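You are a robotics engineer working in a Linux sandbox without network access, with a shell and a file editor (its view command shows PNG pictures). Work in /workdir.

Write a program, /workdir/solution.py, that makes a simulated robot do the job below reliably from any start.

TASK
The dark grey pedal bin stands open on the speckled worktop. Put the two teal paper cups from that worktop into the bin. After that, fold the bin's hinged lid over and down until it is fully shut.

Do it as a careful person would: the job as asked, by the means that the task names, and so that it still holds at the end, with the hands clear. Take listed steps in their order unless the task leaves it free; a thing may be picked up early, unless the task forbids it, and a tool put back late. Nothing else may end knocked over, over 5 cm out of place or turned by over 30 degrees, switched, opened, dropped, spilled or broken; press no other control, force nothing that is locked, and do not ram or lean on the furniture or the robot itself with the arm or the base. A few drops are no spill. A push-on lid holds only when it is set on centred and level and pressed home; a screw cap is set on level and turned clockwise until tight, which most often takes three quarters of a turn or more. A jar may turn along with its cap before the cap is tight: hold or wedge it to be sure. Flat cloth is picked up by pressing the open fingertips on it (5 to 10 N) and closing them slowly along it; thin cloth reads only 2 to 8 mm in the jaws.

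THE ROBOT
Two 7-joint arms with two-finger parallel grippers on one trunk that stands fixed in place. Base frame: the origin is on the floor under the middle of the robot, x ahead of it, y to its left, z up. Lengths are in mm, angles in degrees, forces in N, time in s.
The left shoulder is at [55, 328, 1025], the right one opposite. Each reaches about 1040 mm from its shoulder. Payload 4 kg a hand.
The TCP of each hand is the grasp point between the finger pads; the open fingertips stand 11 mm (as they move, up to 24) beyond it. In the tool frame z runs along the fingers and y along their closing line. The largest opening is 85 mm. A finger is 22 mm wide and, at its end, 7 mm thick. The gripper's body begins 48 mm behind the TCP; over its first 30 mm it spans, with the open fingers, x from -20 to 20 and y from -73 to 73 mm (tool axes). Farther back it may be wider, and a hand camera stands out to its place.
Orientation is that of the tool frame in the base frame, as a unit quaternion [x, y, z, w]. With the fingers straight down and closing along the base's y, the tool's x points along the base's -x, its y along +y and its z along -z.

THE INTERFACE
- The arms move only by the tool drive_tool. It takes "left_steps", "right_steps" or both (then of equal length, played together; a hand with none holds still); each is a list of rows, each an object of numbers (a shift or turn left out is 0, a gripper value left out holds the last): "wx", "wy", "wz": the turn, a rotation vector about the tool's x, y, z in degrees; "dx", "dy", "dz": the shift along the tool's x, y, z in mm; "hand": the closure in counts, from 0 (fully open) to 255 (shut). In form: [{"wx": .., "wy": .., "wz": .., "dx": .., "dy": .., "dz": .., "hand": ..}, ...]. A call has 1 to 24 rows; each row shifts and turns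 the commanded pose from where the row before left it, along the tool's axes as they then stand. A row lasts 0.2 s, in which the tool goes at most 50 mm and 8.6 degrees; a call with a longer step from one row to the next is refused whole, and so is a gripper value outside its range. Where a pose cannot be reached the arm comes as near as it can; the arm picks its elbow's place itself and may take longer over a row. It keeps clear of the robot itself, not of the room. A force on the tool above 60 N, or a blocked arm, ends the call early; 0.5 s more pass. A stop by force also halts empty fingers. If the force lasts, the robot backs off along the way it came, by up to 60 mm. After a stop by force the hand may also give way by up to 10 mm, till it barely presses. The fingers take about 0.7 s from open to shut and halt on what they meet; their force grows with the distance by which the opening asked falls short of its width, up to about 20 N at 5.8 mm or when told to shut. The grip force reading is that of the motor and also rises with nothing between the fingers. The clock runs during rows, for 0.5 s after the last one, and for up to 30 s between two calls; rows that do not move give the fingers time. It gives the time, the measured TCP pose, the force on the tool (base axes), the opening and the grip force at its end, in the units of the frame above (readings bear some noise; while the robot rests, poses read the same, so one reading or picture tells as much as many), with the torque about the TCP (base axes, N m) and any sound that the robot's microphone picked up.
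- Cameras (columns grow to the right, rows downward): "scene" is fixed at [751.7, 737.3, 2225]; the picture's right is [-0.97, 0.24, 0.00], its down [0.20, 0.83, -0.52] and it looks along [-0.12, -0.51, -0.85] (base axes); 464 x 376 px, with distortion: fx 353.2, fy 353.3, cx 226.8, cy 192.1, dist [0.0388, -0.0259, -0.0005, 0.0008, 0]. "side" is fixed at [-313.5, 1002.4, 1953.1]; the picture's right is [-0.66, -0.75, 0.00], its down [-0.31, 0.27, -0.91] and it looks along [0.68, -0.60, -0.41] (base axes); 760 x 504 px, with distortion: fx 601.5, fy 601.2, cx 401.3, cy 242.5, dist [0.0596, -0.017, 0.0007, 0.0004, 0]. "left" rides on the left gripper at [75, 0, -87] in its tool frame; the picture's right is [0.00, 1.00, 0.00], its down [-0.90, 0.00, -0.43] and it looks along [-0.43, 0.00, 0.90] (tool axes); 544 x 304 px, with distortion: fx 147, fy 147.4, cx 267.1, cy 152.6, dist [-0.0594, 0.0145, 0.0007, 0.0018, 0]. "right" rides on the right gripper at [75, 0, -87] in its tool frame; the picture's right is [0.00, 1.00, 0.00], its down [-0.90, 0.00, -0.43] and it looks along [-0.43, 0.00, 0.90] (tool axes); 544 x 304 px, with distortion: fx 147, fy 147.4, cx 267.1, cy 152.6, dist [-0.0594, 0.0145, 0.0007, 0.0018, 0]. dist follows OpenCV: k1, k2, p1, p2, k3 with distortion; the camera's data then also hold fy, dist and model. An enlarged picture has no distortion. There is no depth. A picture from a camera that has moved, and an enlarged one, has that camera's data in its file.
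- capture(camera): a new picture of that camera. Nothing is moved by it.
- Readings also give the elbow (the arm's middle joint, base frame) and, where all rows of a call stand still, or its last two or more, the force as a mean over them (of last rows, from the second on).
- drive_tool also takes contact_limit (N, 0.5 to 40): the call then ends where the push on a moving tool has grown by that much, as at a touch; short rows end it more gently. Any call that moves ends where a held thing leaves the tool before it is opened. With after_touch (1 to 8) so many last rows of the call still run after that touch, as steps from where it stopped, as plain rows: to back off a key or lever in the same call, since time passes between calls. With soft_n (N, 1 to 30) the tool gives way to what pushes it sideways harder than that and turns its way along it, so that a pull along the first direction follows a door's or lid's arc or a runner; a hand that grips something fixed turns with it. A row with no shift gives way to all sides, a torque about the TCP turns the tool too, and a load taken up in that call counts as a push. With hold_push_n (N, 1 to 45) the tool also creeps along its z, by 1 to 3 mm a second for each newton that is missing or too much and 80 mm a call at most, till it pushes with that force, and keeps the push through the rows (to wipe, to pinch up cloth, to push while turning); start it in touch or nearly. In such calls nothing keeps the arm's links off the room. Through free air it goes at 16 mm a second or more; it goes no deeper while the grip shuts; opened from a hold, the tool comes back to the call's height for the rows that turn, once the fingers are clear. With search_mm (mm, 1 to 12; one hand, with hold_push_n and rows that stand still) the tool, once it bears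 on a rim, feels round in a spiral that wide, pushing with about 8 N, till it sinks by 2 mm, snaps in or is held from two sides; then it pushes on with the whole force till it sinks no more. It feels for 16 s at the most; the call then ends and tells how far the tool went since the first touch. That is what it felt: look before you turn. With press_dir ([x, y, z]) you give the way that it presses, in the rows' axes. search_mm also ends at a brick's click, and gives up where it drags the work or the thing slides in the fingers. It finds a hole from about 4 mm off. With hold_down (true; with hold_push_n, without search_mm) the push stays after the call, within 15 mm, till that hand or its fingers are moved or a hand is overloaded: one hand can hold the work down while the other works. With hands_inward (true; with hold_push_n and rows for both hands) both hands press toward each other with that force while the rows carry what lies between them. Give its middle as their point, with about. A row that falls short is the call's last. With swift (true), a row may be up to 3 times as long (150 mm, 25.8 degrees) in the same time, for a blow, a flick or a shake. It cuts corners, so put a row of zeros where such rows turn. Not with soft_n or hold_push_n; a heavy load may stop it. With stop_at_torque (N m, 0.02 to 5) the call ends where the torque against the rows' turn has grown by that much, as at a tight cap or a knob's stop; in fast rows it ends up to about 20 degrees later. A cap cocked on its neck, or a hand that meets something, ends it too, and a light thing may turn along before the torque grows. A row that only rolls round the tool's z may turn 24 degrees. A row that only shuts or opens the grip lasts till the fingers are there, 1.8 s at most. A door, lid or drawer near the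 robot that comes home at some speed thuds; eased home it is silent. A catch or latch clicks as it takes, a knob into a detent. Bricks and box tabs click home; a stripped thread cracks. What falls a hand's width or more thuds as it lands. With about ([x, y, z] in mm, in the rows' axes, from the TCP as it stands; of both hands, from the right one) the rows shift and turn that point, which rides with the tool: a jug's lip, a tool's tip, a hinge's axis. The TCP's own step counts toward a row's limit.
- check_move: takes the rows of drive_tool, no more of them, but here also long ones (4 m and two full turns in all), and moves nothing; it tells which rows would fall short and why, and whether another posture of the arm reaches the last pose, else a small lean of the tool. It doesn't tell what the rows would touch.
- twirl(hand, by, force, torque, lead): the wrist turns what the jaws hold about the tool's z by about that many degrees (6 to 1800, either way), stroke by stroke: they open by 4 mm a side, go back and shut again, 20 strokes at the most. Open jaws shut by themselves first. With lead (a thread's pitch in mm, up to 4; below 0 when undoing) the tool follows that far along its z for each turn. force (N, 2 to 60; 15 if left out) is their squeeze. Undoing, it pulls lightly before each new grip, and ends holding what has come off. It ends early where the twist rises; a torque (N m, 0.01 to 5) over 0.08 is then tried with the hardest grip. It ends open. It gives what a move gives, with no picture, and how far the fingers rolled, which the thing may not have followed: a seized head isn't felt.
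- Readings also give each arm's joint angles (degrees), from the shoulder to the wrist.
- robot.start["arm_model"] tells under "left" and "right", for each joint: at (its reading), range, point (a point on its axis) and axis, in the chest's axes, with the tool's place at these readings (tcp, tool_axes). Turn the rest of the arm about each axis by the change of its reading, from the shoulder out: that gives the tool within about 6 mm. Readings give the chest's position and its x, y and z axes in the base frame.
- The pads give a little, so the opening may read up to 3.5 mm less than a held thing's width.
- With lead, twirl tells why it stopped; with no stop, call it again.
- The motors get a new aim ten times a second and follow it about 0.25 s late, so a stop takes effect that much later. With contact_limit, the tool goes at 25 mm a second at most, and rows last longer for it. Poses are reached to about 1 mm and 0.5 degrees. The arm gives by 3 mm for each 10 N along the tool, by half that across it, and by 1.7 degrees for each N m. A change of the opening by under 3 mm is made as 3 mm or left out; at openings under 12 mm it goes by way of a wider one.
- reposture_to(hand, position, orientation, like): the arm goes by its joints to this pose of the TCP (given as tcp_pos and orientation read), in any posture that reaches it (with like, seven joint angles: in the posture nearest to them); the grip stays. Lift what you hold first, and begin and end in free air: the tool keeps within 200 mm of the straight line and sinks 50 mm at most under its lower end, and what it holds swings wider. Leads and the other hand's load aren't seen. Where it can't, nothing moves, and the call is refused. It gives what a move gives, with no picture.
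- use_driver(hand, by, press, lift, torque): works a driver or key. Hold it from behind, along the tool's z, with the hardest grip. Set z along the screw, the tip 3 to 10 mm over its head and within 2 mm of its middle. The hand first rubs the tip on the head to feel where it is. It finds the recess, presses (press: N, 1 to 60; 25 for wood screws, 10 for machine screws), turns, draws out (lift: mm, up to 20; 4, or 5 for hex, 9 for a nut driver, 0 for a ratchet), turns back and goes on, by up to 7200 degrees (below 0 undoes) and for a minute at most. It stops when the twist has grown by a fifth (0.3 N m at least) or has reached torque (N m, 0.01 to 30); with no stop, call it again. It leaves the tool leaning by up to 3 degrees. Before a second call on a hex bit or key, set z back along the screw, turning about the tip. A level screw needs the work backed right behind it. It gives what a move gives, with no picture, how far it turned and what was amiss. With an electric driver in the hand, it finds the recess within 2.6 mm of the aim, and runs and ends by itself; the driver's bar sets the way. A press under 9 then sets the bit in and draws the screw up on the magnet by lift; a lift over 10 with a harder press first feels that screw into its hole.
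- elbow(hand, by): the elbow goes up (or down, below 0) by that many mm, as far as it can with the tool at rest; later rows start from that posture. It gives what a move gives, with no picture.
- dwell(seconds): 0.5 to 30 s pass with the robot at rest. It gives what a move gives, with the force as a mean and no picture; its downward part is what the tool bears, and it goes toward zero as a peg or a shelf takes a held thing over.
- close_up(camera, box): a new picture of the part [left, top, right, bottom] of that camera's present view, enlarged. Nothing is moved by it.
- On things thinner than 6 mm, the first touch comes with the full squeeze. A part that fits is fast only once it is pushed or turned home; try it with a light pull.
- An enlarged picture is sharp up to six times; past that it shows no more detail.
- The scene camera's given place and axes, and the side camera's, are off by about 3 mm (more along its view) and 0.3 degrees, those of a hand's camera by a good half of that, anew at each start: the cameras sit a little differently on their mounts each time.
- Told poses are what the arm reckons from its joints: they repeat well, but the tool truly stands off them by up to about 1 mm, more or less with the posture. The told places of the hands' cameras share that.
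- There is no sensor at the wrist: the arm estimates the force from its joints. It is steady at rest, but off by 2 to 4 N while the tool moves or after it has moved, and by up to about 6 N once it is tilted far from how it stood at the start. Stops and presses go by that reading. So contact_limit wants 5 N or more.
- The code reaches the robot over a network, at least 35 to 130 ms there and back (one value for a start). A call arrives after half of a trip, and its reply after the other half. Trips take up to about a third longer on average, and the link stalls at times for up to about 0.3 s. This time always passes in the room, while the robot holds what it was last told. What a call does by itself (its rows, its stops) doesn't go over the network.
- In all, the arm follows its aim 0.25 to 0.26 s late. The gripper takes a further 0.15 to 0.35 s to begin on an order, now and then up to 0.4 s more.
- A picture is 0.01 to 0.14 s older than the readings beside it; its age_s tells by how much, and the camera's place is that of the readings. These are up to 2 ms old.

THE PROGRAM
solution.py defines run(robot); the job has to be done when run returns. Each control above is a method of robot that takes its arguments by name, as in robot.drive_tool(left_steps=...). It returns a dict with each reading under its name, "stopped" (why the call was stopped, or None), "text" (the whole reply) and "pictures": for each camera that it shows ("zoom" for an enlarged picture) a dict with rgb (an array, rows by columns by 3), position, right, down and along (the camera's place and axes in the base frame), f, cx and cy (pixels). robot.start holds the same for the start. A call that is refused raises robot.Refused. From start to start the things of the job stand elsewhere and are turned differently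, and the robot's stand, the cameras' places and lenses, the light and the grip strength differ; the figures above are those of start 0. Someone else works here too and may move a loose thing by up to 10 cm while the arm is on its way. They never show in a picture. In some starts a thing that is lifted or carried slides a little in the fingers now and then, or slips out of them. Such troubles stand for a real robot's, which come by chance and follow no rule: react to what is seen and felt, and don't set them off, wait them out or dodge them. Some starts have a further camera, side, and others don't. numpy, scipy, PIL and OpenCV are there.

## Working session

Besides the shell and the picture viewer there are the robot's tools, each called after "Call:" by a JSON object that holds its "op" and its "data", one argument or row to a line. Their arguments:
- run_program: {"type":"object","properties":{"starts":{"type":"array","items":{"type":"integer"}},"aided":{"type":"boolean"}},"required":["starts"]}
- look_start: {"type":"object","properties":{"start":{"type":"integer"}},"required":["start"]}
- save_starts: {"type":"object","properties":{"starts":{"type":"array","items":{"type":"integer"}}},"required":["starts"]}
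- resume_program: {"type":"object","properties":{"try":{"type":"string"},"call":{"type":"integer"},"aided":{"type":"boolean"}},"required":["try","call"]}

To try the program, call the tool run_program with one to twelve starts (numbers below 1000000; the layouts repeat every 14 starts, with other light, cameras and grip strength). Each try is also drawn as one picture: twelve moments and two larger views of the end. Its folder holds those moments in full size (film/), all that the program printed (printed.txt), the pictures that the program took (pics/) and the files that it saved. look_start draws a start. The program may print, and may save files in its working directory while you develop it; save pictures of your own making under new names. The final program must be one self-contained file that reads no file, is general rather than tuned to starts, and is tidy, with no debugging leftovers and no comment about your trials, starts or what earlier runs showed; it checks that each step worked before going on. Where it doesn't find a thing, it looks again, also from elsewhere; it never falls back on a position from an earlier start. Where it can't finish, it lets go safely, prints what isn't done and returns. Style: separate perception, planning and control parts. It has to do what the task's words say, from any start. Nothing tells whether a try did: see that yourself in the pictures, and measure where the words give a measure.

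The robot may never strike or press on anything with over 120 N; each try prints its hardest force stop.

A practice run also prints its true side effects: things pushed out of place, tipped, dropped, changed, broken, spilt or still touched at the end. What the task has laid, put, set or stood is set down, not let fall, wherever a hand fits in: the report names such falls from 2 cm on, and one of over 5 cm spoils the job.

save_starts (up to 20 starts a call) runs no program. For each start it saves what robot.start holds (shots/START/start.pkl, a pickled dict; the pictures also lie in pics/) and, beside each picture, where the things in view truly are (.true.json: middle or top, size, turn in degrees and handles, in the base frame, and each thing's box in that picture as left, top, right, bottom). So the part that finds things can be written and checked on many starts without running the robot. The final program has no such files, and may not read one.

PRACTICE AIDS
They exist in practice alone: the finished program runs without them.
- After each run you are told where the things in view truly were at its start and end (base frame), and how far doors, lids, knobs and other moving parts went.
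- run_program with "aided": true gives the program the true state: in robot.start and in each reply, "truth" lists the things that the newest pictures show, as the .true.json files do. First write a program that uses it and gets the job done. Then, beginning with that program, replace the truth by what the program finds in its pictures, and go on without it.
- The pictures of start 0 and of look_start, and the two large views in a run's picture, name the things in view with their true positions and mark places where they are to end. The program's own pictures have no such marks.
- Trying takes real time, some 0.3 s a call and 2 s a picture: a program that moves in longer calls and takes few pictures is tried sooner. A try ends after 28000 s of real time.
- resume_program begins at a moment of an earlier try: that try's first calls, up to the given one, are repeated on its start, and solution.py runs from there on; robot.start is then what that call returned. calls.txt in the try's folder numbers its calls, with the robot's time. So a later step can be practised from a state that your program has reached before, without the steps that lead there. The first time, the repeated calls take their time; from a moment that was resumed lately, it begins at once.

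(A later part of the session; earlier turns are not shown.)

```bash
cd /workdir && cat src/40_job.py; cat dev/trace.py; cat dev/mk.sh; cat /tmp/stress.txt | tail -60
```

```text
MOST_TROUBLES = 10
LID_AJAR, LID_SHUT = 12.0, 3.0
LOOKOUTS = ((340, -340), (620, -620), (110, -520), (520, -110))  # y of the left and the right hand


class Job:
    """The steps of the job, and what is known of the room."""

    def __init__(self, robot):
        self.robot = robot
        self.eyes = Eyes(robot)
        self.hands = {name: Hand(robot, name) for name in HANDS}
        self.arms = {name: hand.arm for name, hand in self.hands.items()}
        self.homes = {}
        self.bin = self.worktop = self.route = None
        self.cups = []  # on the worktop
        self.binned = []  # let go in the bin or seen there
        self.counted = 0  # how many of those the last look into the bin showed
        self.relays = 0  # how often a cup was set down on the worktop since the last one went in
        self.attempts = 0  # to put in the cup that is held now
        self.shut = False

    # ---- moving through free air ----

    def room(self, hand, cups=None):
        other = self.hands[HANDS[1 - HANDS.index(hand.name)]]
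        clutter = self.worktop.clutter if self.worktop else None
        return Room(self.bin, self.cups if cups is None else cups, clutter, (other.body.place(other.q)[0], other.body.radii))

    def air(self, hand):
        """The room for travelling: high over the worktop, and close to the trunk while the bin is unknown."""
        def clutter(points):
            return np.minimum(points[..., 2] - WORKTOP_Z - 110, 460 - points[..., 0] if self.bin is None else np.inf)
        return replace(self.room(hand), clutter=clutter)

    def travel(self, hand, goal):
        if np.abs(goal - hand.q).max() < 0.5:
            return
        path = plan_transfer(hand.body, self.air(hand), hand.q, goal, self.homes.get(hand.name, goal), self.worktop and self.worktop.inset)
        if path is None:
            raise Trouble(f"the {hand.name} arm finds no clear way")
        hand.follow(path)

    def go_to_lookouts(self, ys):
        for hand, y in sorted(zip(self.hands.values(), ys), key=lambda pair: -abs(pair[1])):
            lookout = plan_lookout(hand.body, self.air(hand), y, self.homes.get(hand.name, hand.q))
            if lookout is not None and np.linalg.norm(lookout.position - hand.position) > 5:
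                self.homes.setdefault(hand.name, lookout.hover)
                self.travel(hand, lookout.hover)

    # ---- looking ----

    def survey(self):
        """Find the bin and the cups outside it, from further places if the first does not show them."""
        for ys in LOOKOUTS:
            self.go_to_lookouts(ys)
            views = self.eyes.views()
            self.bin = find_bin(views) or self.bin
            if self.bin is not None:
                cups, pictures = self.eyes.cups(views, self.bin)
                self.cups = cups[:CUP_COUNT - self.counted]
                if self.cups:
                    between_them = (self.bin.xy + np.mean([cup.middle[:2] for cup in self.cups], 0)) / 2
                    pictures += self.eyes.close_ups(views, at_height(between_them, WORKTOP_Z), 260)
                    self.worktop = Worktop(pictures, self.bin, self.cups)
                    break
        self.go_to_lookouts(LOOKOUTS[0])
        if self.bin is None:
            raise Trouble("no open bin is to be seen")

    def look_at_bin(self):
        """Measure the bin and its lid afresh, and tell how far that shifted them."""
        views = self.eyes.views()
        fits = [refine_bin(views, fit_lid(views, bin_)) for bin_ in (self.bin, find_bin(views)) if bin_ is not None]
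        before, self.bin = self.bin, max(fits, key=lambda fit: fit[1])[0]
        return max(np.linalg.norm(self.bin.lid_point(out, 0, 0) - before.lid_point(out, 0, 0)) for out in (0, 2 * LID_RADIUS))

    def look_into_bin(self):
        """Count the cups in the bin and see where they are."""
        for hand in self.nearest_hands():
            peek = plan_peek(hand.body, self.room(hand), hand.q)
            if peek is not None:
                hand.open_to(OPEN_WIDTH)
                self.travel(hand, peek.hover)
                seen = self.eyes.cups_in_bin(hand.name, self.bin)
                self.counted = len(seen)
                if len(seen) >= len(self.binned):
                    self.binned = seen
                return

    def nearest_hands(self):
        return sorted(self.hands.values(), key=lambda hand: np.linalg.norm(hand.position[:2] - self.bin.xy))

    def look_at_cup(self, hand, cup):
        """The cup as the hand's camera shows it now; it has to be about as it was."""
        pictures = self.eyes.close_ups(self.eyes.views([hand.name]), cup.middle, 70)
        seen, score = fit_cup(pictures, cup.middle, 16) if pictures else (None, 0)
        if score < CUP_SEEN or np.linalg.norm(seen.middle - cup.middle) > 20 or angle_between(seen.axis, cup.axis) > 30:
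            raise Trouble("the cup is no longer as it was")
        return seen

    def look_at_load(self, hand):
        """Make sure that the cup is still held, and see how it sits."""
        if not hand.still_holds():
            raise Trouble("the cup has slipped out")
        pictures = self.eyes.close_ups(self.eyes.views([hand.name]), hand.held_cup.middle, 70)
        hand.load = fit_held_cup(pictures, hand.load, hand.position, hand.axes)

    # ---- the cups ----

    def planner(self):
        return RoutePlanner(self.arms, self.homes, Room(self.bin, self.binned), not self.binned)

    def fetch(self):
        """Pick up the cup with the easiest route."""
        planner = self.planner()
        postures = {name: hand.q for name, hand in self.hands.items()}
        for cup in sorted(self.cups, key=lambda cup: np.linalg.norm(cup.middle[:2] - self.arms[planner.fillers[0]].shoulder[:2])):
            others = [other for other in self.cups if other is not cup]
            rooms = {name: self.room(hand, others) for name, hand in self.hands.items()}
            self.route = planner.route(cup, rooms, postures, self.worktop, self.relays < 2)
            if self.route:
                self.pick(self.hands[self.route.grasp.arm.name], cup, self.route.grasp)
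                return
        raise Trouble("no cup can be reached")

    def pick(self, hand, cup, grasp):
        load, seen = cup.seen_from(grasp.position, grasp.axes), cup
        hand.open_to(OPEN_WIDTH)
        self.travel(hand, grasp.hover)
        for share, width in ((0.4, OPEN_WIDTH), (0.0, loose_width(load))):
            seen = self.look_at_cup(hand, seen)
            hand.open_to(width)
            axes = turn(UP, azimuth_of(seen.axis) - azimuth_of(cup.axis) if cup.lying else 0) @ grasp.axes
            hand.feel_toward(seen.middle - axes @ load.middle + share * grasp.back, axes)
        hand.load, self.attempts = load, 0
        if not hand.grip(load):
            hand.let_go()
            raise Trouble("the jaws shut on nothing")
        self.cups = [other for other in self.cups if other is not cup]
        hand.back_out()

    def deliver(self, hand):
        """Put the held cup into the bin, or else on the worktop to take it anew."""
        self.look_at_load(hand)
        self.attempts += 1
        if self.route.lowering is not None and self.attempts <= 2:
            self.put_in_bin(hand)
        else:
            self.put_on_worktop(hand)

    def put_on_worktop(self, hand):
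        room = self.room(hand)
        spots = self.planner().spots(hand.held_cup, hand.arm, room, self.worktop, 60)
        for spot in itertools.chain([] if self.route.spot is None else [self.route.spot], spots):
            put = plan_put_down(hand.arm, room, hand.load, spot, hand.q)
            if put is not None:
                break
        else:
            raise Trouble("the cup cannot be set down")
        self.travel(hand, put.hover)
        self.look_at_load(hand)
        cup = hand.load.carried_by(put.position, put.axes)
        hand.set_down(put.position + UP * (WORKTOP_Z + 1 + cup_drop(cup.axis[2]) - cup.middle[2]), put.axes)
        self.cups.append(hand.let_go())
        self.relays += 1
        hand.back_out()

    def lowering_for(self, hand, guess):
        """A way down into the bin for the cup as it is held now."""
        room = replace(self.room(hand, self.binned), clutter=None)
        for start in (guess, None):
            lowering = plan_lowering(hand.arm, hand.load, room, not self.binned, start)
            if lowering.possible:
                return lowering
        raise Trouble("the cup cannot be lowered into the bin as it is held")

    def put_in_bin(self, hand):
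        lowering = self.lowering_for(hand, self.route.lowering.path)
        self.travel(hand, lowering.path[0])
        shift = self.look_at_bin()
        self.look_at_load(hand)
        lowering = self.lowering_for(hand, lowering.path)
        self.travel(hand, lowering.path[0])
        if shift > 15 and self.look_at_bin() > 6:
            raise Trouble("the bin is not where it was")
        hand.set_down(*hand.arm.tool(lowering.path[1:]))
        self.binned.append(hand.let_go())
        self.relays = 0
        hand.back_out()
        self.look_into_bin()

    # ---- the lid ----

    def shut_lid(self):
        self.go_to_lookouts(LOOKOUTS[0])
        self.look_at_bin()
        if self.bin.lid > LID_AJAR:
            self.fold_lid()
        self.press_lid()
        self.go_to_lookouts(LOOKOUTS[0])
        self.look_at_bin()
        if self.bin.lid > LID_SHUT:
            raise Trouble("the lid is not fully down")
        self.shut = True

    def fold_lid(self):
        """Slip the open jaws over the lid's edge and lead it down."""
        for _ in range(3):
            folding = plan_folding(self.arms, {name: self.room(hand) for name, hand in self.hands.items()})
            if folding is None:
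                raise Trouble("no hand can reach the lid")
            hand = self.hands[folding.arm.name]
            hand.open_to(CAGE_WIDTH)
            self.travel(hand, folding.path[0])
            if self.look_at_bin() < 9:
                break
        else:
            raise Trouble("the lid is not where it was")
        hand.feel_toward(*hand.arm.tool(folding.path[1:]), 20)
        hand.trail = []
        self.look_at_bin()
        if self.bin.lid > LID_AJAR:
            raise Trouble("the lid has not come down")

    def press_lid(self):
        """Press the lid home lightly with shut fingers, and feel that it is down."""
        for hand in self.nearest_hands():
            press = plan_press(hand.arm, self.room(hand), hand.q)
            if press is not None:
                hand.open_to(0.0)
                self.travel(hand, press.hover)
                with contextlib.suppress(Stopped):
                    hand.feel_toward(press.position - (PRESS_GAP + 10) * UP, press.axes, 8)
                height = hand.position[2] - press.position[2] + PRESS_GAP
                hand.back_out()
                if height > 8:
                    raise Trouble("the lid does not go down")
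                return

    # ---- the whole ----

    def step(self):
        """Do the next thing that is to be done."""
        for hand in self.hands.values():
            if hand.load is not None:
                return self.deliver(hand)
        if self.counted < CUP_COUNT:
            self.survey()
            if self.cups:
                return self.fetch()
            self.look_into_bin()
            if len(self.binned) < CUP_COUNT:
                raise Trouble("a cup is nowhere to be seen")
        return self.shut_lid()

    def recover(self):
        """After a trouble, get back into free air and find out where a lost cup may be."""
        lost = False
        for hand in self.hands.values():
            if hand.load is not None and not hand.still_holds():
                cup, lost = hand.let_go(), True
                if np.linalg.norm(cup.middle[:2] - self.bin.xy) < BIN_INNER and cup.middle[2] < BIN_RIM_Z:
                    self.binned.append(Cup(at_height(cup.middle, BIN_FLOOR_Z + CUP_HALF), UP))
            hand.back_out()
        if lost:
            self.look_into_bin()

    def give_up(self):
        """Set down what is held, draw the hands back and tell what is not done."""
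        for hand in self.hands.values():
            with contextlib.suppress(Trouble):
                hand.back_out()
                if hand.load is not None:
                    self.put_on_worktop(hand)
        with contextlib.suppress(Trouble):
            self.go_to_lookouts(LOOKOUTS[0])
        print(f"Not done: {len(self.binned)} of {CUP_COUNT} cups are in the bin, and its lid is not known to be shut.")


def run(robot):
    job = Job(robot)
    troubled, troubles = False, 0
    while not job.shut and troubles < MOST_TROUBLES and job.relays < 6:
        try:
            job.recover() if troubled else job.step()
            troubled = False
        except Trouble as trouble:
            print(f"Trouble: {trouble}.")
            troubled, troubles = True, troubles + 1
    if job.shut:
        print("Done: both cups are in the bin and its lid is shut.")
    else:
        job.give_up()
np.set_printoptions(precision=1,suppress=True,linewidth=170)
_T0=time.time()
_print=print
def print(*a,**k):
    with open('trace.txt','a') as f: _print(*a,file=f)
    if str(a[0]).startswith(('Trouble','Done','Not')): _print(f'[{_N[0]}]',str(a[0])[:90])
def _wrap(cls,name,after):
    f=getattr(cls,name) if not isinstance(cls,dict) else cls[name]
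    def g(*a,**k):
        t=time.process_time(); r=f(*a,**k); s=after(r,*a)
        if s is not None: print(f'[{_N[0]}] {name} {time.process_time()-t:.1f}s',s,flush=True)
        return r
    if isinstance(cls,dict): cls[name]=g
    else: setattr(cls,name,g)
_N=[0]
class _Counter:
    def __init__(s,r): s.r=r; s.start=r.start; s.Refused=r.Refused
    def __getattr__(s,n):
        def f(**k):
            _N[0]+=1; r=getattr(s.r,n)(**k)
            if 'heard' in r.get('text',''): print(f'[{_N[0]}]',[l for l in r['text'].split('\n') if 'heard' in l])
            return r
        return f
_c=lambda c:f'{c.middle} {np.round(c.axis,2).tolist()}'
G=globals()
_wrap(Job,'survey',lambda r,j:f'bin {j.bin.xy} {j.bin.hinge:.1f} cups {[c.middle[:2].round(1).tolist()+[round(float(c.axis[2]),1)] for c in j.cups]}')
_wrap(Job,'look_at_bin',lambda r,j:f'{j.bin.xy} {j.bin.hinge:.1f} lid {j.bin.lid:.0f}')
_wrap(Job,'look_at_cup',lambda r,*a:_c(r))
_wrap(G,'fit_held_cup',lambda r,p,l,*a:None if r is l else f'{r.middle-l.middle} {angle_between(r.axis,l.axis):.0f}deg')
_wrap(Eyes,'cups_in_bin',lambda r,*a:str([c.middle[:2].round().tolist()+[round(float(c.axis[2]),1)] for c in r]))
_wrap(RoutePlanner,'route',lambda r,*a:r and f'{r.grasp.arm.name} lean {angle_between(r.grasp.axes[:,2],-UP):.0f} cost {r.grasp.cost:.0f} spot {r.spot}')
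_wrap(Job,'lowering_for',lambda r,*a:f'clr {r.clearance:.1f} fall {r.fall:.1f} tilt {r.tilt:.0f}')
_wrap(Hand,'grip',lambda r,h,*a:f'w {h.width} f {h.squeeze}')
_wrap(Hand,'still_holds',lambda r,h,*a:f'{r} w {h.width} at {h.position}')
_wrap(G,'plan_folding',lambda r,*a:r and f'{r.arm.name} {r.cost:.0f}')
_hop=Hand.hop
def hop(h,q):
    n=_N[0]
    try: _hop(h,q)
    finally:
        if np.abs(h.q-q).max()>8 or _N[0]>n+1: print(f'[{_N[0]}]  hop x{_N[0]-n}',q,'got',h.q)
Hand.hop=hop
_sd=Hand.set_down
def sd(h,*a):
    q=h.q
    try: _sd(h,*a)
    finally: print(f'[{_N[0]}] set_down',h.position,'cup bottom',(h.held_cup.middle[2]-cup_drop(h.held_cup.axis[2])).round(1),'f',h.squeeze)
Hand.set_down=sd
_run=run
def run(robot):
    _run(_Counter(robot)); print('real',round(time.time()-_T0),'cpu',round(time.process_time()))
#!/bin/bash
cd /workdir; (cat src/*.py; if [ -n "$1" ]; then echo "import time,pickle"; cat "$@"; fi) > solution.py; python3 -m py_compile solution.py
0 1 OK  [[576, 450], [890, 425]] l31/8 >BIN clr15 f3 t13 | l40/12 >BIN clr13 f6 t18 | inset 32 lim 14 n75 21s
1 1 OK  [[807, 144], [959, 222]] r50/17 >BIN clr14 f5 t26 | l60/16 >(800,120) r50/17 >BIN clr13 f4 t26 | inset 9 lim 18 n113 13s
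2 1 OK  [[549, 505], [1012, 269]] l21/6 >(540,110) r19/9 >BIN clr18 f3 t8 | l60/17 >(540,140) r19/9 >BIN clr15 f2 t12 | inset 38 lim 12 n139 61s
3 1 OK  [[709, 223], [824, 295]] r40/15 >BIN clr15 f3 t19 | l31/10 >(640,110) r31/13 >BIN clr13 f5 t12 | inset -75 lim 20 n125 33s
4 1 OK  [[924, 64], [862, -28]] r50/18 >BIN clr14 f3 t20 | l50/17 >(750,-40) r31/17 >BIN clr17 f3 t12 | inset -89 lim 16 n120 30s
5 1 OK  [[828, 223], [905, -19]] l50/15 >(620,20) r19/9 >BIN clr15 f3 t9 | l31/10 >(620,20) r19/10 >BIN clr18 f2 t10 | inset 70 lim 19 n127 64s
6 1 OK  [[732, -171], [667, -280]] r19/9 >BIN clr15 f3 t12 | r31/9 >BIN clr14 f3 t12 | inset 83 lim 20 n73 29s
7 1 OK  [[747, 370], [993, 262]] l31/9 >(630,70) r19/10 >BIN clr16 f3 t8 | l50/16 >(630,100) r19/11 >BIN clr14 f2 t13 | inset -88 lim 18 n135 51s
8 1 OK  [[710, 424], [877, 244]] l31/8 >(640,-20) r31/10 >BIN clr16 f3 t12 | l40/12 >(640,-20) r19/10 >BIN clr16 f2 t12 | inset 65 lim 20 n126 53s
9 1 OK  [[711, 690], [635, 523]] l19/8 >BIN clr19 f2 t11 | l31/9 >BIN clr15 f3 t12 | inset 52 lim 20 n69 19s
10 1 OK  [[842, 116], [878, 228]] r50/16 >BIN clr14 f4 t22 | l40/12 >(640,80) r19/10 >BIN clr16 f3 t8 | inset 99 lim 20 n98 31s
11 1 OK  [[800, 203], [893, 319]] r50/18 >BIN clr14 f4 t23 | l40/12 >(670,130) r31/12 >BIN clr14 f4 t12 | inset 59 lim 16 n106 25s
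12 1 OK  [[421, 239], [611, 2]] r19/10 >BIN clr21 f2 t7 | r19/9 >BIN clr15 f2 t10 | inset 36 lim 20 n76 27s
13 1 OK  [[550, -264], [747, -18]] r19/8 >BIN clr22 f2 t10 | r31/11 >BIN clr14 f4 t12 | inset 70 lim 13 n74 22s
0 2 OK  [[667, 377], [819, 590]] l31/8 >BIN clr15 f3 t13 | l31/11 >BIN clr13 f6 t14 | inset 55 lim 20 n80 20s
1 2 OK  [[793, 205], [995, 247]] r50/17 >BIN clr14 f4 t23 | l60/17 >(790,150) r50/19 >BIN clr14 f4 t27 | inset -11 lim 15 n111 14s
2 2 OK  [[674, 396], [994, 275]] l31/8 >(540,110) r19/9 >BIN clr18 f3 t8 | l50/16 >(540,140) r19/9 >BIN clr15 f2 t12 | inset 40 lim 12 n139 51s
3 2 OK  [[659, 255], [970, 368]] r40/15 >BIN clr15 f3 t19 | l50/14 >(640,110) r31/13 >BIN clr13 f5 t12 | inset -91 lim 19 n129 27s
4 2 OK  [[826, 14], [881, -149]] r40/16 >BIN clr15 f3 t18 | r50/19 >BIN clr14 f3 t20 | inset -61 lim 17 n97 10s
5 2 OK  [[729, 102], [889, -42]] r31/12 >BIN clr16 f3 t15 | r50/16 >BIN clr14 f4 t23 | inset 63 lim 20 n82 7s
6 2 OK  [[765, -163], [719, -236]] r19/13 >BIN clr15 f3 t12 | r31/10 >BIN clr14 f3 t12 | inset 47 lim 17 n75 23s
7 2 OK  [[670, 257], [902, 251]] r40/14 >BIN clr14 f3 t19 | l40/12 >(630,70) r19/10 >BIN clr17 f2 t13 | inset 81 lim 14 n107 36s
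8 2 OK  [[732, 293], [900, 308]] r50/16 >BIN clr14 f4 t22 | l40/12 >(640,10) r31/11 >BIN clr17 f3 t11 | inset 48 lim 20 n106 30s
9 2 OK  [[668, 745], [593, 462]] l19/7 >BIN clr19 f2 t11 | l31/9 >BIN clr15 f3 t12 | inset 4 lim 20 n71 20s
10 2 OK  [[781, 152], [791, 332]] r40/14 >BIN clr14 f3 t19 | l31/9 >(640,50) r19/10 >BIN clr18 f3 t11 | inset 101 lim 20 n95 36s
11 2 OK  [[816, 64], [852, 374]] l31/12 >(670,100) r31/12 >BIN clr15 f3 t12 | l31/11 >(670,160) r31/13 >BIN clr15 f3 t12 | inset -95 lim 19 n136 36s
12 2 OK  [[456, 209], [542, 149]] r19/10 >BIN clr21 f2 t7 | r19/9 >BIN clr15 f2 t10 | inset 69 lim 20 n75 21s
13 2 OK  [[527, -149], [913, -80]] r9/10 >BIN clr20 f2 t8 | r50/15 >BIN clr13 f5 t27 | inset 45 lim 18 n75 13s
0 11 OK  [[664, 406], [1020, 540]] l31/8 >BIN clr15 f3 t13 | l61L/41 >(640,460) l18U/11 >BIN clr13 f6 t14 | inset 50 lim 18 n90 34s
1 11 BAD [[949, 121], [974, 252]] l50/17 >(820,140) r50/17 >BIN clr14 f5 t26 | !no cup can be reached !no cup can be reached !no cup can be reached inset -2 lim 18 n82 9s
2 11 BAD [[533, 435], [948, 97]] r50/16 >BIN clr14 f3 t21 | !no cup can be reached !no cup can be reached !no cup can be reached inset -14 lim 17 n52 4s
3 11 BAD [[694, 88], [938, 511]] r31/16 >BIN clr15 f3 t12 | !no cup can be reached !no cup can be reached !no cup can be reached inset -55 lim 19 n72 10s
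4 11 BAD [[929, 33], [831, 92]] l50/17 >(750,-80) r31/15 >BIN clr18 f3 t12 | !no cup can be reached !no cup can be reached !no cup can be reached inset -42 lim 20 n86 26s
5 11 BAD [[778, 109], [759, 0]] r40/14 >BIN clr14 f4 t20 | !no cup can be reached !no cup can be reached !no cup can be reached inset 56 lim 18 n58 7s
6 11 OK  [[864, -105], [695, -386]] r41L/37 >(620,-290) r19/8 >BIN clr15 f3 t12 | r40/15 >BIN clr14 f4 t19 | inset 75 lim 20 n95 46s
7 11 BAD [[782, 340], [1070, 309]] l31/9 >(630,70) r19/10 >BIN clr16 f3 t8 | !no cup can be reached !no cup can be reached !no cup can be reached inset -88 lim 18 n78 26s
8 11 OK  [[747, 321], [839, 497]] l31/9 >(640,-20) r31/10 >BIN clr16 f3 t12 | l40L/17 >(640,-20) r22L/41 >BIN clr12 f7 t20 | inset 62 lim 19 n122 61s
9 11 OK  [[669, 721], [594, 395]] l30L/14 >(630,380) l30L/14 >(630,380) l30L/14 >BIN clr10 f10 t26 | l31/8 >BIN clr13 f4 t11 | inset 42 lim 20 n100 55s
10 11 OK  [[739, 10], [777, 111]] r31/13 >BIN clr15 f3 t12 | l32L/33 >(640,80) r19/10 >BIN clr14 f3 t14 | inset 58 lim 20 n93 36s
11 11 BAD [[750, 115], [966, 349]] r40/14 >BIN clr14 f4 t19 | !no cup can be reached !no cup can be reached !no cup can be reached inset 77 lim 15 n49 8s
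12 11 OK  [[487, 246], [452, 22]] r5L/18 >BIN clr14 f4 t10 | r31/11 >BIN clr15 f3 t13 | inset 68 lim 20 n70 19s
13 11 OK  [[518, -133], [837, 57]] r9/10 >BIN clr20 f2 t8 | l40L/19 >(590,10) r19/9 >BIN clr19 f3 t8 | inset 35 lim 13 n92 43s
0 12 OK  [[562, 430], [899, 396]] l30L/11 >(620,430) l31/8 >BIN clr15 f3 t13 | l40/12 >BIN clr13 f6 t18 | inset 42 lim 17 n96 43s
1 12 BAD [[772, 190], [1016, 323]] l40L/17 >(770,130) l40L/17 >(770,130) l40L/17 >(770,130) l40L/17 >(770,130) l40L/17 >(770,130) l40L/17 >(770,130) inset 30 lim 17 n117 37s
2 12 OK  [[707, 464], [968, 115]] l50/16 >(540,110) r19/9 >BIN clr18 f3 t8 | l30L/15 >(540,140) r19/9 >BIN clr15 f2 t12 | inset 53 lim 12 n138 54s
3 12 OK  [[715, 281], [814, 311]] l30L/17 >(670,220) r31/14 >BIN clr15 f3 t12 | l31/10 >(640,110) r31/13 >BIN clr14 f4 t11 | inset 28 lim 16 n147 53s
4 12 OK  [[1000, 110], [984, -129]] r60/40 >(750,-80) r31/15 >BIN clr18 f3 t12 | l60L/22 >(750,-40) r50L/23 >BIN clr14 f3 t16 | inset -41 lim 14 n156 33s
5 12 OK  [[664, 270], [962, -63]] l40L/16 >(620,20) l40L/17 >(620,20) r22L/36 >BIN clr12 f9 t19 | l60/19 >(620,20) r19/10 >BIN clr15 f3 t7 | inset 61 lim 17 n139 54s
6 12 OK  [[766, -132], [810, -245]] r23L/41 >(640,-270) r19/8 >BIN clr15 f3 t12 | r31/12 >BIN clr15 f3 t12 | inset 75 lim 13 n106 51s
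7 12 OK  [[687, 222], [926, 227]] l40L/14 >(630,70) r19/10 >BIN clr16 f3 t8 | l40/14 >(630,100) r19/11 >BIN clr14 f2 t13 | inset -109 lim 16 n138 57s
8 12 OK  [[697, 466], [848, 438]] l30L/11 >(640,40) r31/10 >BIN clr16 f3 t12 | l31/11 >(640,-20) r19/10 >BIN clr16 f2 t12 | inset 61 lim 20 n122 58s
9 12 OK  [[764, 747], [604, 505]] l19/7 >BIN clr19 f2 t11 | l40L/16 >(620,670) l30L/14 >(620,670) l18L/19 >BIN clr10 f13 t19 | inset -3 lim 20 n105 69s
10 12 BAD [[844, 93], [646, 370]] r50/16 >BIN clr14 f4 t22 | !no cup can be reached !no cup can be reached !no cup can be reached inset 103 lim 20 n48 5s
11 12 OK  [[942, 237], [811, 128]] r50/16 >BIN clr14 f4 t23 | l60L/22 >(670,160) l30U/10 >(670,160) r30U/13 >BIN clr12 f9 t28 | inset 44 lim 15 n120 39s
```

Call:
{"op": "run_program", "data": {
  "starts": [112,114,116,120,121,122,124,125]
}}

```text
start 112: the program ran to its end; ended at 380 s after 226 calls; force stops 0; side effects: none; picture: runs/037_start112/film.png
truly, at the start (base frame, mm): spare paper cup middle [593.0, 364.0, 949.0], turned 87.0 degrees; pedal bin middle [685.0, 99.0, 1082.0], turned -19.0 degrees; spare paper cup middle [831.0, 493.0, 949.0], turned 9.0 degrees; pedal bin lid middle [734.0, 239.0, 1384.0], turned to 94.0 degrees (shut 0.0, open 94.0); pedal middle [636.0, -43.0, 949.0], turned to -0.0 degrees (shut 0.0, open 6.0)
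truly, at the end (base frame, mm): spare paper cup middle [712.0, 66.0, 973.0], turned 78.0 degrees; pedal bin middle [685.0, 99.0, 1082.0], turned -19.0 degrees; spare paper cup middle [679.0, 157.0, 973.0], turned 36.0 degrees; pedal bin lid middle [685.0, 98.0, 1273.0], turned to -0.0 degrees (shut 0.0, open 94.0)
truly, parts that move: pedal bin lid turns from 0 (shut) to 94 (open) degrees: 94 at the start, -0 to 94 on the way, -0 at the end; pedal turns from 0 (shut) to 6 (open) degrees: -0 at the start, -0 to -0 on the way, -0 at the end; top right studio unit drawer slides from 0 (shut) to 475 (open) mm: 0 at the start, 0 to 0 on the way, 0 at the end; second right studio unit drawer slides from 0 (shut) to 475 (open) mm: 0 at the start, 0 to 0 on the way, 0 at the end
[98] Trouble: the left arm stopped: stopped in row 11 (left hand): the held thing left the tool
[226] Done: both cups are in the bin and its lid is shut.

start 114: the program ran to its end; ended at 506 s after 295 calls; force stops 0; side effects: none; picture: runs/037_start114/film.png
truly, at the start (base frame, mm): spare paper cup middle [599.0, 459.0, 949.0], turned 108.0 degrees; pedal bin middle [630.0, -126.0, 1082.0], turned 0.0 degrees; spare paper cup middle [945.0, 206.0, 949.0], turned -52.0 degrees; pedal bin lid middle [631.0, 22.0, 1384.0], turned to 94.0 degrees (shut 0.0, open 94.0); pedal middle [629.0, -276.0, 949.0], turned to -0.0 degrees (shut 0.0, open 6.0)
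truly, at the end (base frame, mm): spare paper cup middle [660.0, -154.0, 973.0], turned 71.0 degrees; pedal bin middle [630.0, -126.0, 1082.0], turned -1.0 degrees; spare paper cup middle [586.0, -89.0, 973.0], turned 113.0 degrees; pedal bin lid middle [630.0, -127.0, 1273.0], turned to -0.0 degrees (shut 0.0, open 94.0)
truly, parts that move: pedal bin lid turns from 0 (shut) to 94 (open) degrees: 94 at the start, -0 to 94 on the way, -0 at the end; pedal turns from 0 (shut) to 6 (open) degrees: -0 at the start, -0 to -0 on the way, -0 at the end; top right studio unit drawer slides from 0 (shut) to 475 (open) mm: 0 at the start, 0 to 0 on the way, 0 at the end; second right studio unit drawer slides from 0 (shut) to 475 (open) mm: 0 at the start, 0 to 0 on the way, 0 at the end
[77] Trouble: the cup is no longer as it was.
[295] Done: both cups are in the bin and its lid is shut.

start 116: the program ran to its end; ended at 355 s after 206 calls; force stops 0; side effects: none; picture: runs/037_start116/film.png
truly, at the start (base frame, mm): spare paper cup middle [921.0, -83.0, 949.0], turned 142.0 degrees; pedal bin middle [583.0, -263.0, 1082.0], turned -50.0 degrees; spare paper cup middle [867.0, 64.0, 949.0], turned -146.0 degrees; pedal bin lid middle [696.0, -168.0, 1384.0], turned to 94.0 degrees (shut 0.0, open 94.0); pedal middle [468.0, -360.0, 949.0], turned to -0.0 degrees (shut 0.0, open 6.0)
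truly, at the end (base frame, mm): spare paper cup middle [576.0, -212.0, 964.0], turned 48.0 degrees; pedal bin middle [583.0, -263.0, 1082.0], turned -50.0 degrees; spare paper cup middle [589.0, -305.0, 964.0], turned -28.0 degrees; pedal bin lid middle [582.0, -264.0, 1273.0], turned to -0.0 degrees (shut 0.0, open 94.0)
truly, parts that move: pedal bin lid turns from 0 (shut) to 94 (open) degrees: 94 at the start, -0 to 94 on the way, -0 at the end; pedal turns from 0 (shut) to 6 (open) degrees: -0 at the start, -0 to -0 on the way, -0 at the end; top right studio unit drawer slides from 0 (shut) to 475 (open) mm: 0 at the start, 0 to 0 on the way, 0 at the end
[206] Done: both cups are in the bin and its lid is shut.

start 120: the program ran to its end; ended at 393 s after 222 calls; force stops 0; side effects: none; picture: runs/037_start120/film.png
truly, at the start (base frame, mm): spare paper cup middle [838.0, 302.0, 949.0], turned -82.0 degrees; pedal bin middle [671.0, -275.0, 1082.0], turned -168.0 degrees; spare paper cup middle [665.0, 345.0, 949.0], turned 158.0 degrees; pedal bin lid middle [702.0, -420.0, 1384.0], turned to 94.0 degrees (shut 0.0, open 94.0); pedal middle [640.0, -128.0, 949.0], turned to -0.0 degrees (shut 0.0, open 6.0)
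truly, at the end (base frame, mm): spare paper cup middle [691.0, -247.0, 973.0], turned -73.0 degrees; pedal bin middle [671.0, -275.0, 1082.0], turned -168.0 degrees; spare paper cup middle [661.0, -327.0, 964.0], turned 166.0 degrees; pedal bin lid middle [671.0, -274.0, 1273.0], turned to -0.0 degrees (shut 0.0, open 94.0)
truly, parts that move: pedal bin lid turns from 0 (shut) to 94 (open) degrees: 94 at the start, -0 to 94 on the way, -0 at the end; pedal turns from 0 (shut) to 6 (open) degrees: -0 at the start, -0 to -0 on the way, -0 at the end; top right studio unit drawer slides from 0 (shut) to 475 (open) mm: 0 at the start, 0 to 0 on the way, 0 at the end; second right studio unit drawer slides from 0 (shut) to 475 (open) mm: 0 at the start, 0 to 0 on the way, 0 at the end
[222] Done: both cups are in the bin and its lid is shut.

start 121: the program ran to its end; ended at 338 s after 194 calls; force stops 0; side effects: none; picture: runs/037_start121/film.png
truly, at the start (base frame, mm): spare paper cup middle [649.0, 667.0, 949.0], turned -117.0 degrees; pedal bin middle [680.0, 130.0, 1082.0], turned -11.0 degrees; spare paper cup middle [653.0, 433.0, 949.0], turned 78.0 degrees; pedal bin lid middle [707.0, 275.0, 1384.0], turned to 94.0 degrees (shut 0.0, open 94.0)
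truly, at the end (base frame, mm): spare paper cup middle [705.0, 172.0, 973.0], turned -122.0 degrees; pedal bin middle [680.0, 130.0, 1082.0], turned -11.0 degrees; spare paper cup middle [650.0, 108.0, 973.0], turned 5.0 degrees; pedal bin lid middle [680.0, 129.0, 1273.0], turned to -0.0 degrees (shut 0.0, open 94.0)
truly, parts that move: pedal bin lid turns from 0 (shut) to 94 (open) degrees: 94 at the start, -0 to 94 on the way, -0 at the end; pedal turns from 0 (shut) to 6 (open) degrees: -0 at the start, -0 to -0 on the way, -0 at the end; top right studio unit drawer slides from 0 (shut) to 475 (open) mm: 0 at the start, 0 to 0 on the way, 0 at the end; second right studio unit drawer slides from 0 (shut) to 475 (open) mm: 0 at the start, 0 to 0 on the way, 0 at the end
[33] Trouble: the cup is no longer as it was.
[194] Done: both cups are in the bin and its lid is shut.

start 122: the program ran to its end; ended at 317 s after 190 calls; force stops 0; side effects: none; picture: runs/037_start122/film.png
truly, at the start (base frame, mm): spare paper cup middle [786.0, 239.0, 949.0], turned 68.0 degrees; pedal bin middle [683.0, -197.0, 1082.0], turned -147.0 degrees; spare paper cup middle [778.0, 73.0, 949.0], turned 48.0 degrees; pedal bin lid middle [764.0, -321.0, 1384.0], turned to 94.0 degrees (shut 0.0, open 94.0); pedal middle [601.0, -71.0, 949.0], turned to -0.0 degrees (shut 0.0, open 6.0)
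truly, at the end (base frame, mm): spare paper cup middle [666.0, -235.0, 964.0], turned 175.0 degrees; pedal bin middle [683.0, -197.0, 1082.0], turned -147.0 degrees; spare paper cup middle [704.0, -156.0, 973.0], turned 87.0 degrees; pedal bin lid middle [682.0, -196.0, 1273.0], turned to -0.0 degrees (shut 0.0, open 94.0)
truly, parts that move: pedal bin lid turns from 0 (shut) to 94 (open) degrees: 94 at the start, -0 to 94 on the way, -0 at the end; pedal turns from 0 (shut) to 6 (open) degrees: -0 at the start, -0 to -0 on the way, -0 at the end; top right studio unit drawer slides from 0 (shut) to 475 (open) mm: 0 at the start, 0 to 0 on the way, 0 at the end; second right studio unit drawer slides from 0 (shut) to 475 (open) mm: 0 at the start, 0 to 0 on the way, 0 at the end
[190] Done: both cups are in the bin and its lid is shut.

start 124: the program ran to its end; ended at 309 s after 175 calls; force stops 0; side effects: none; picture: runs/037_start124/film.png
truly, at the start (base frame, mm): spare paper cup middle [452.0, 155.0, 949.0], turned 89.0 degrees; pedal bin middle [604.0, -316.0, 1082.0], turned -91.0 degrees; spare paper cup middle [563.0, 59.0, 949.0], turned -117.0 degrees; pedal bin lid middle [752.0, -320.0, 1384.0], turned to 94.0 degrees (shut 0.0, open 94.0); pedal middle [454.0, -312.0, 949.0], turned to -0.0 degrees (shut 0.0, open 6.0)
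truly, at the end (base frame, mm): spare paper cup middle [626.0, -360.0, 973.0], turned 65.0 degrees; pedal bin middle [604.0, -316.0, 1082.0], turned -91.0 degrees; spare paper cup middle [591.0, -272.0, 973.0], turned -136.0 degrees; pedal bin lid middle [603.0, -316.0, 1273.0], turned to -0.0 degrees (shut 0.0, open 94.0)
truly, parts that move: pedal bin lid turns from 0 (shut) to 94 (open) degrees: 94 at the start, -0 to 94 on the way, -0 at the end; pedal turns from 0 (shut) to 6 (open) degrees: -0 at the start, -0 to -0 on the way, -0 at the end; top right studio unit drawer slides from 0 (shut) to 475 (open) mm: 0 at the start, 0 to 0 on the way, 0 at the end; second right studio unit drawer slides from 0 (shut) to 475 (open) mm: 0 at the start, 0 to 0 on the way, 0 at the end
[175] Done: both cups are in the bin and its lid is shut.

start 125: the program ran to its end; ended at 365 s after 215 calls; force stops 0; side effects: none; picture: runs/037_start125/film.png
truly, at the start (base frame, mm): spare paper cup middle [535.0, -212.0, 949.0], turned 61.0 degrees; pedal bin middle [610.0, -542.0, 1082.0], turned 144.0 degrees; spare paper cup middle [828.0, -46.0, 949.0], turned 143.0 degrees; pedal bin lid middle [524.0, -662.0, 1384.0], turned to 94.0 degrees (shut 0.0, open 94.0); pedal middle [697.0, -420.0, 949.0], turned to -0.0 degrees (shut 0.0, open 6.0)
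truly, at the end (base frame, mm): spare paper cup middle [603.0, -505.0, 973.0], turned 87.0 degrees; pedal bin middle [610.0, -542.0, 1082.0], turned 145.0 degrees; spare paper cup middle [590.0, -584.0, 973.0], turned 44.0 degrees; pedal bin lid middle [611.0, -541.0, 1273.0], turned to -0.0 degrees (shut 0.0, open 94.0)
truly, parts that move: pedal bin lid turns from 0 (shut) to 94 (open) degrees: 94 at the start, -0 to 94 on the way, -0 at the end; pedal turns from 0 (shut) to 6 (open) degrees: -0 at the start, -0 to -0 on the way, -0 at the end; top right studio unit drawer slides from 0 (shut) to 475 (open) mm: 0 at the start, 0 to 0 on the way, 0 at the end; second right studio unit drawer slides from 0 (shut) to 475 (open) mm: 0 at the start, 0 to 0 on the way, 0 at the end
[215] Done: both cups are in the bin and its lid is shut.
```

```bash
cd /workdir && ls runs | tail -12 && cat runs/037_start112/trace.txt && sed -n 90,104p runs/037_start112/calls.txt | cut -c1-260
```

```text
036_start47
036_start48
036_start49
036_start53
037_start112
037_start114
037_start116
037_start120
037_start121
037_start122
037_start124
037_start125
[5]  hop x1 [ -97.7    4.2 -137.1   87.3   11.6   87.4  -87.6] got [ -87.6    4.7 -128.9   87.2   12.8   87.6  -89.2]
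[28] survey 5.7s bin [686.  102.4] 71.1 cups [[593.0, 362.9, 1.0], [828.7, 492.5, 1.0]]
[28] route 13.9s left lean 19 cost 7 spot None
[34] look_at_cup 0.3s [593.  364.9 949. ] [0.0, 0.0, 1.0]
[37] look_at_cup 0.3s [593.  365.3 949. ] [0.0, 0.0, 1.0]
[40] grip 0.0s w 6.6 f 39.4
[41] still_holds 0.0s True w 6.6 at [ 581.2  395.1 1093.7]
[43] fit_held_cup 0.2s [0.6 0.  3.2] 1deg
[43] lowering_for 0.1s clr 16.9 fall 2.6 tilt 7
[53] look_at_bin 2.7s [685.4 102.1] 70.0 lid 93
[53] still_holds 0.0s True w 6.2 at [ 676.8  138.  1372.2]
[55] lowering_for 0.1s clr 17.0 fall 2.5 tilt 7
[62] set_down [ 708.7   88.9 1020. ] cup bottom 935.6 f 37.9
[70] cups_in_bin 1.4s [[711.0, 66.0, 1.0]]
[72]  hop x1 [-125.6   -1.1 -130.4   53.7  -11.5   85.8   -1.2] got [-116.6   -1.2 -121.3   54.   -11.8   85.3   -1. ]
[84] survey 4.2s bin [686.  102.1] 71.2 cups [[828.6, 491.2, 1.0]]
[84] route 7.2s left lean 31 cost 11 spot None
[91] look_at_cup 0.3s [831.4 492.8 949. ] [-0.0, 0.0, 1.0]
[94] look_at_cup 0.3s [831.8 492.4 949. ] [-0.0, 0.0, 1.0]
[97] grip 0.0s w 7.4 f 40.1
Trouble: the left arm stopped: stopped in row 11 (left hand): the held thing left the tool; the commanded pose is now the measured one.
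[98] still_holds 0.0s False w 0.0 at [ 814.1  458.8 1079.4]
[111] cups_in_bin 1.4s [[712.0, 66.0, 1.0]]
[126] survey 4.5s bin [686.  102.7] 71.3 cups [[821.4, 484.6, 1.0]]
[126] route 6.7s left lean 31 cost 10 spot None
[133] look_at_cup 0.3s [824.4 485.2 949. ] [-0.0, 0.0, 1.0]
[136] look_at_cup 0.3s [824.4 485.2 949. ] [-0.0, 0.0, 1.0]
[139] grip 0.0s w 7.0 f 39.3
[140] still_holds 0.0s True w 7.0 at [ 805.7  451.5 1097.4]
[142] lowering_for 0.0s clr 12.8 fall 4.9 tilt 15
[158] look_at_bin 2.5s [686.3 102.1] 70.9 lid 93
[158] still_holds 0.0s True w 6.2 at [ 703.4  108.4 1371.8]
[160] fit_held_cup 0.2s [3.6 0.  2.5] 2deg
[160] lowering_for 0.1s clr 13.2 fall 4.4 tilt 14
[167] set_down [ 689.4  141.  1026. ] cup bottom 939.0 f 38.3
[176] cups_in_bin 1.6s [[678.0, 158.0, 1.0], [711.0, 66.0, 1.0]]
[193] look_at_bin 2.9s [686.  102.4] 71.0 lid 93
[193] plan_folding 14.1s left 23
[199]  hop x3 [ -42.    42.7 -146.3   70.   102.4   92.2  -28.3] got [ -44.6   41.8 -144.7   70.3   99.5   89.5  -28.9]
[203] look_at_bin 2.0s [686.9 101.8] 71.0 lid 93
[207] ['heard: thud']
[211] look_at_bin 2.5s [689.6 104.5] 64.4 lid 1
[226] look_at_bin 2.6s [686.9 102.7] 37.3 lid 1
Done: both cups are in the bin and its lid is shut.
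real 693 cpu 83
90 146.9 s capture
91 147.0 s close_up
92 151.4 s drive_tool
93 151.5 s capture
94 151.6 s close_up
95 153.7 s drive_tool
96 156.0 s drive_tool
97 157.4 s drive_tool
98 160.1 s drive_tool
99 161.7 s drive_tool
100 162.7 s drive_tool
101 164.3 s drive_tool
102 167.0 s reposture_to
103 168.1 s reposture_to
104 169.3 s reposture_to
```

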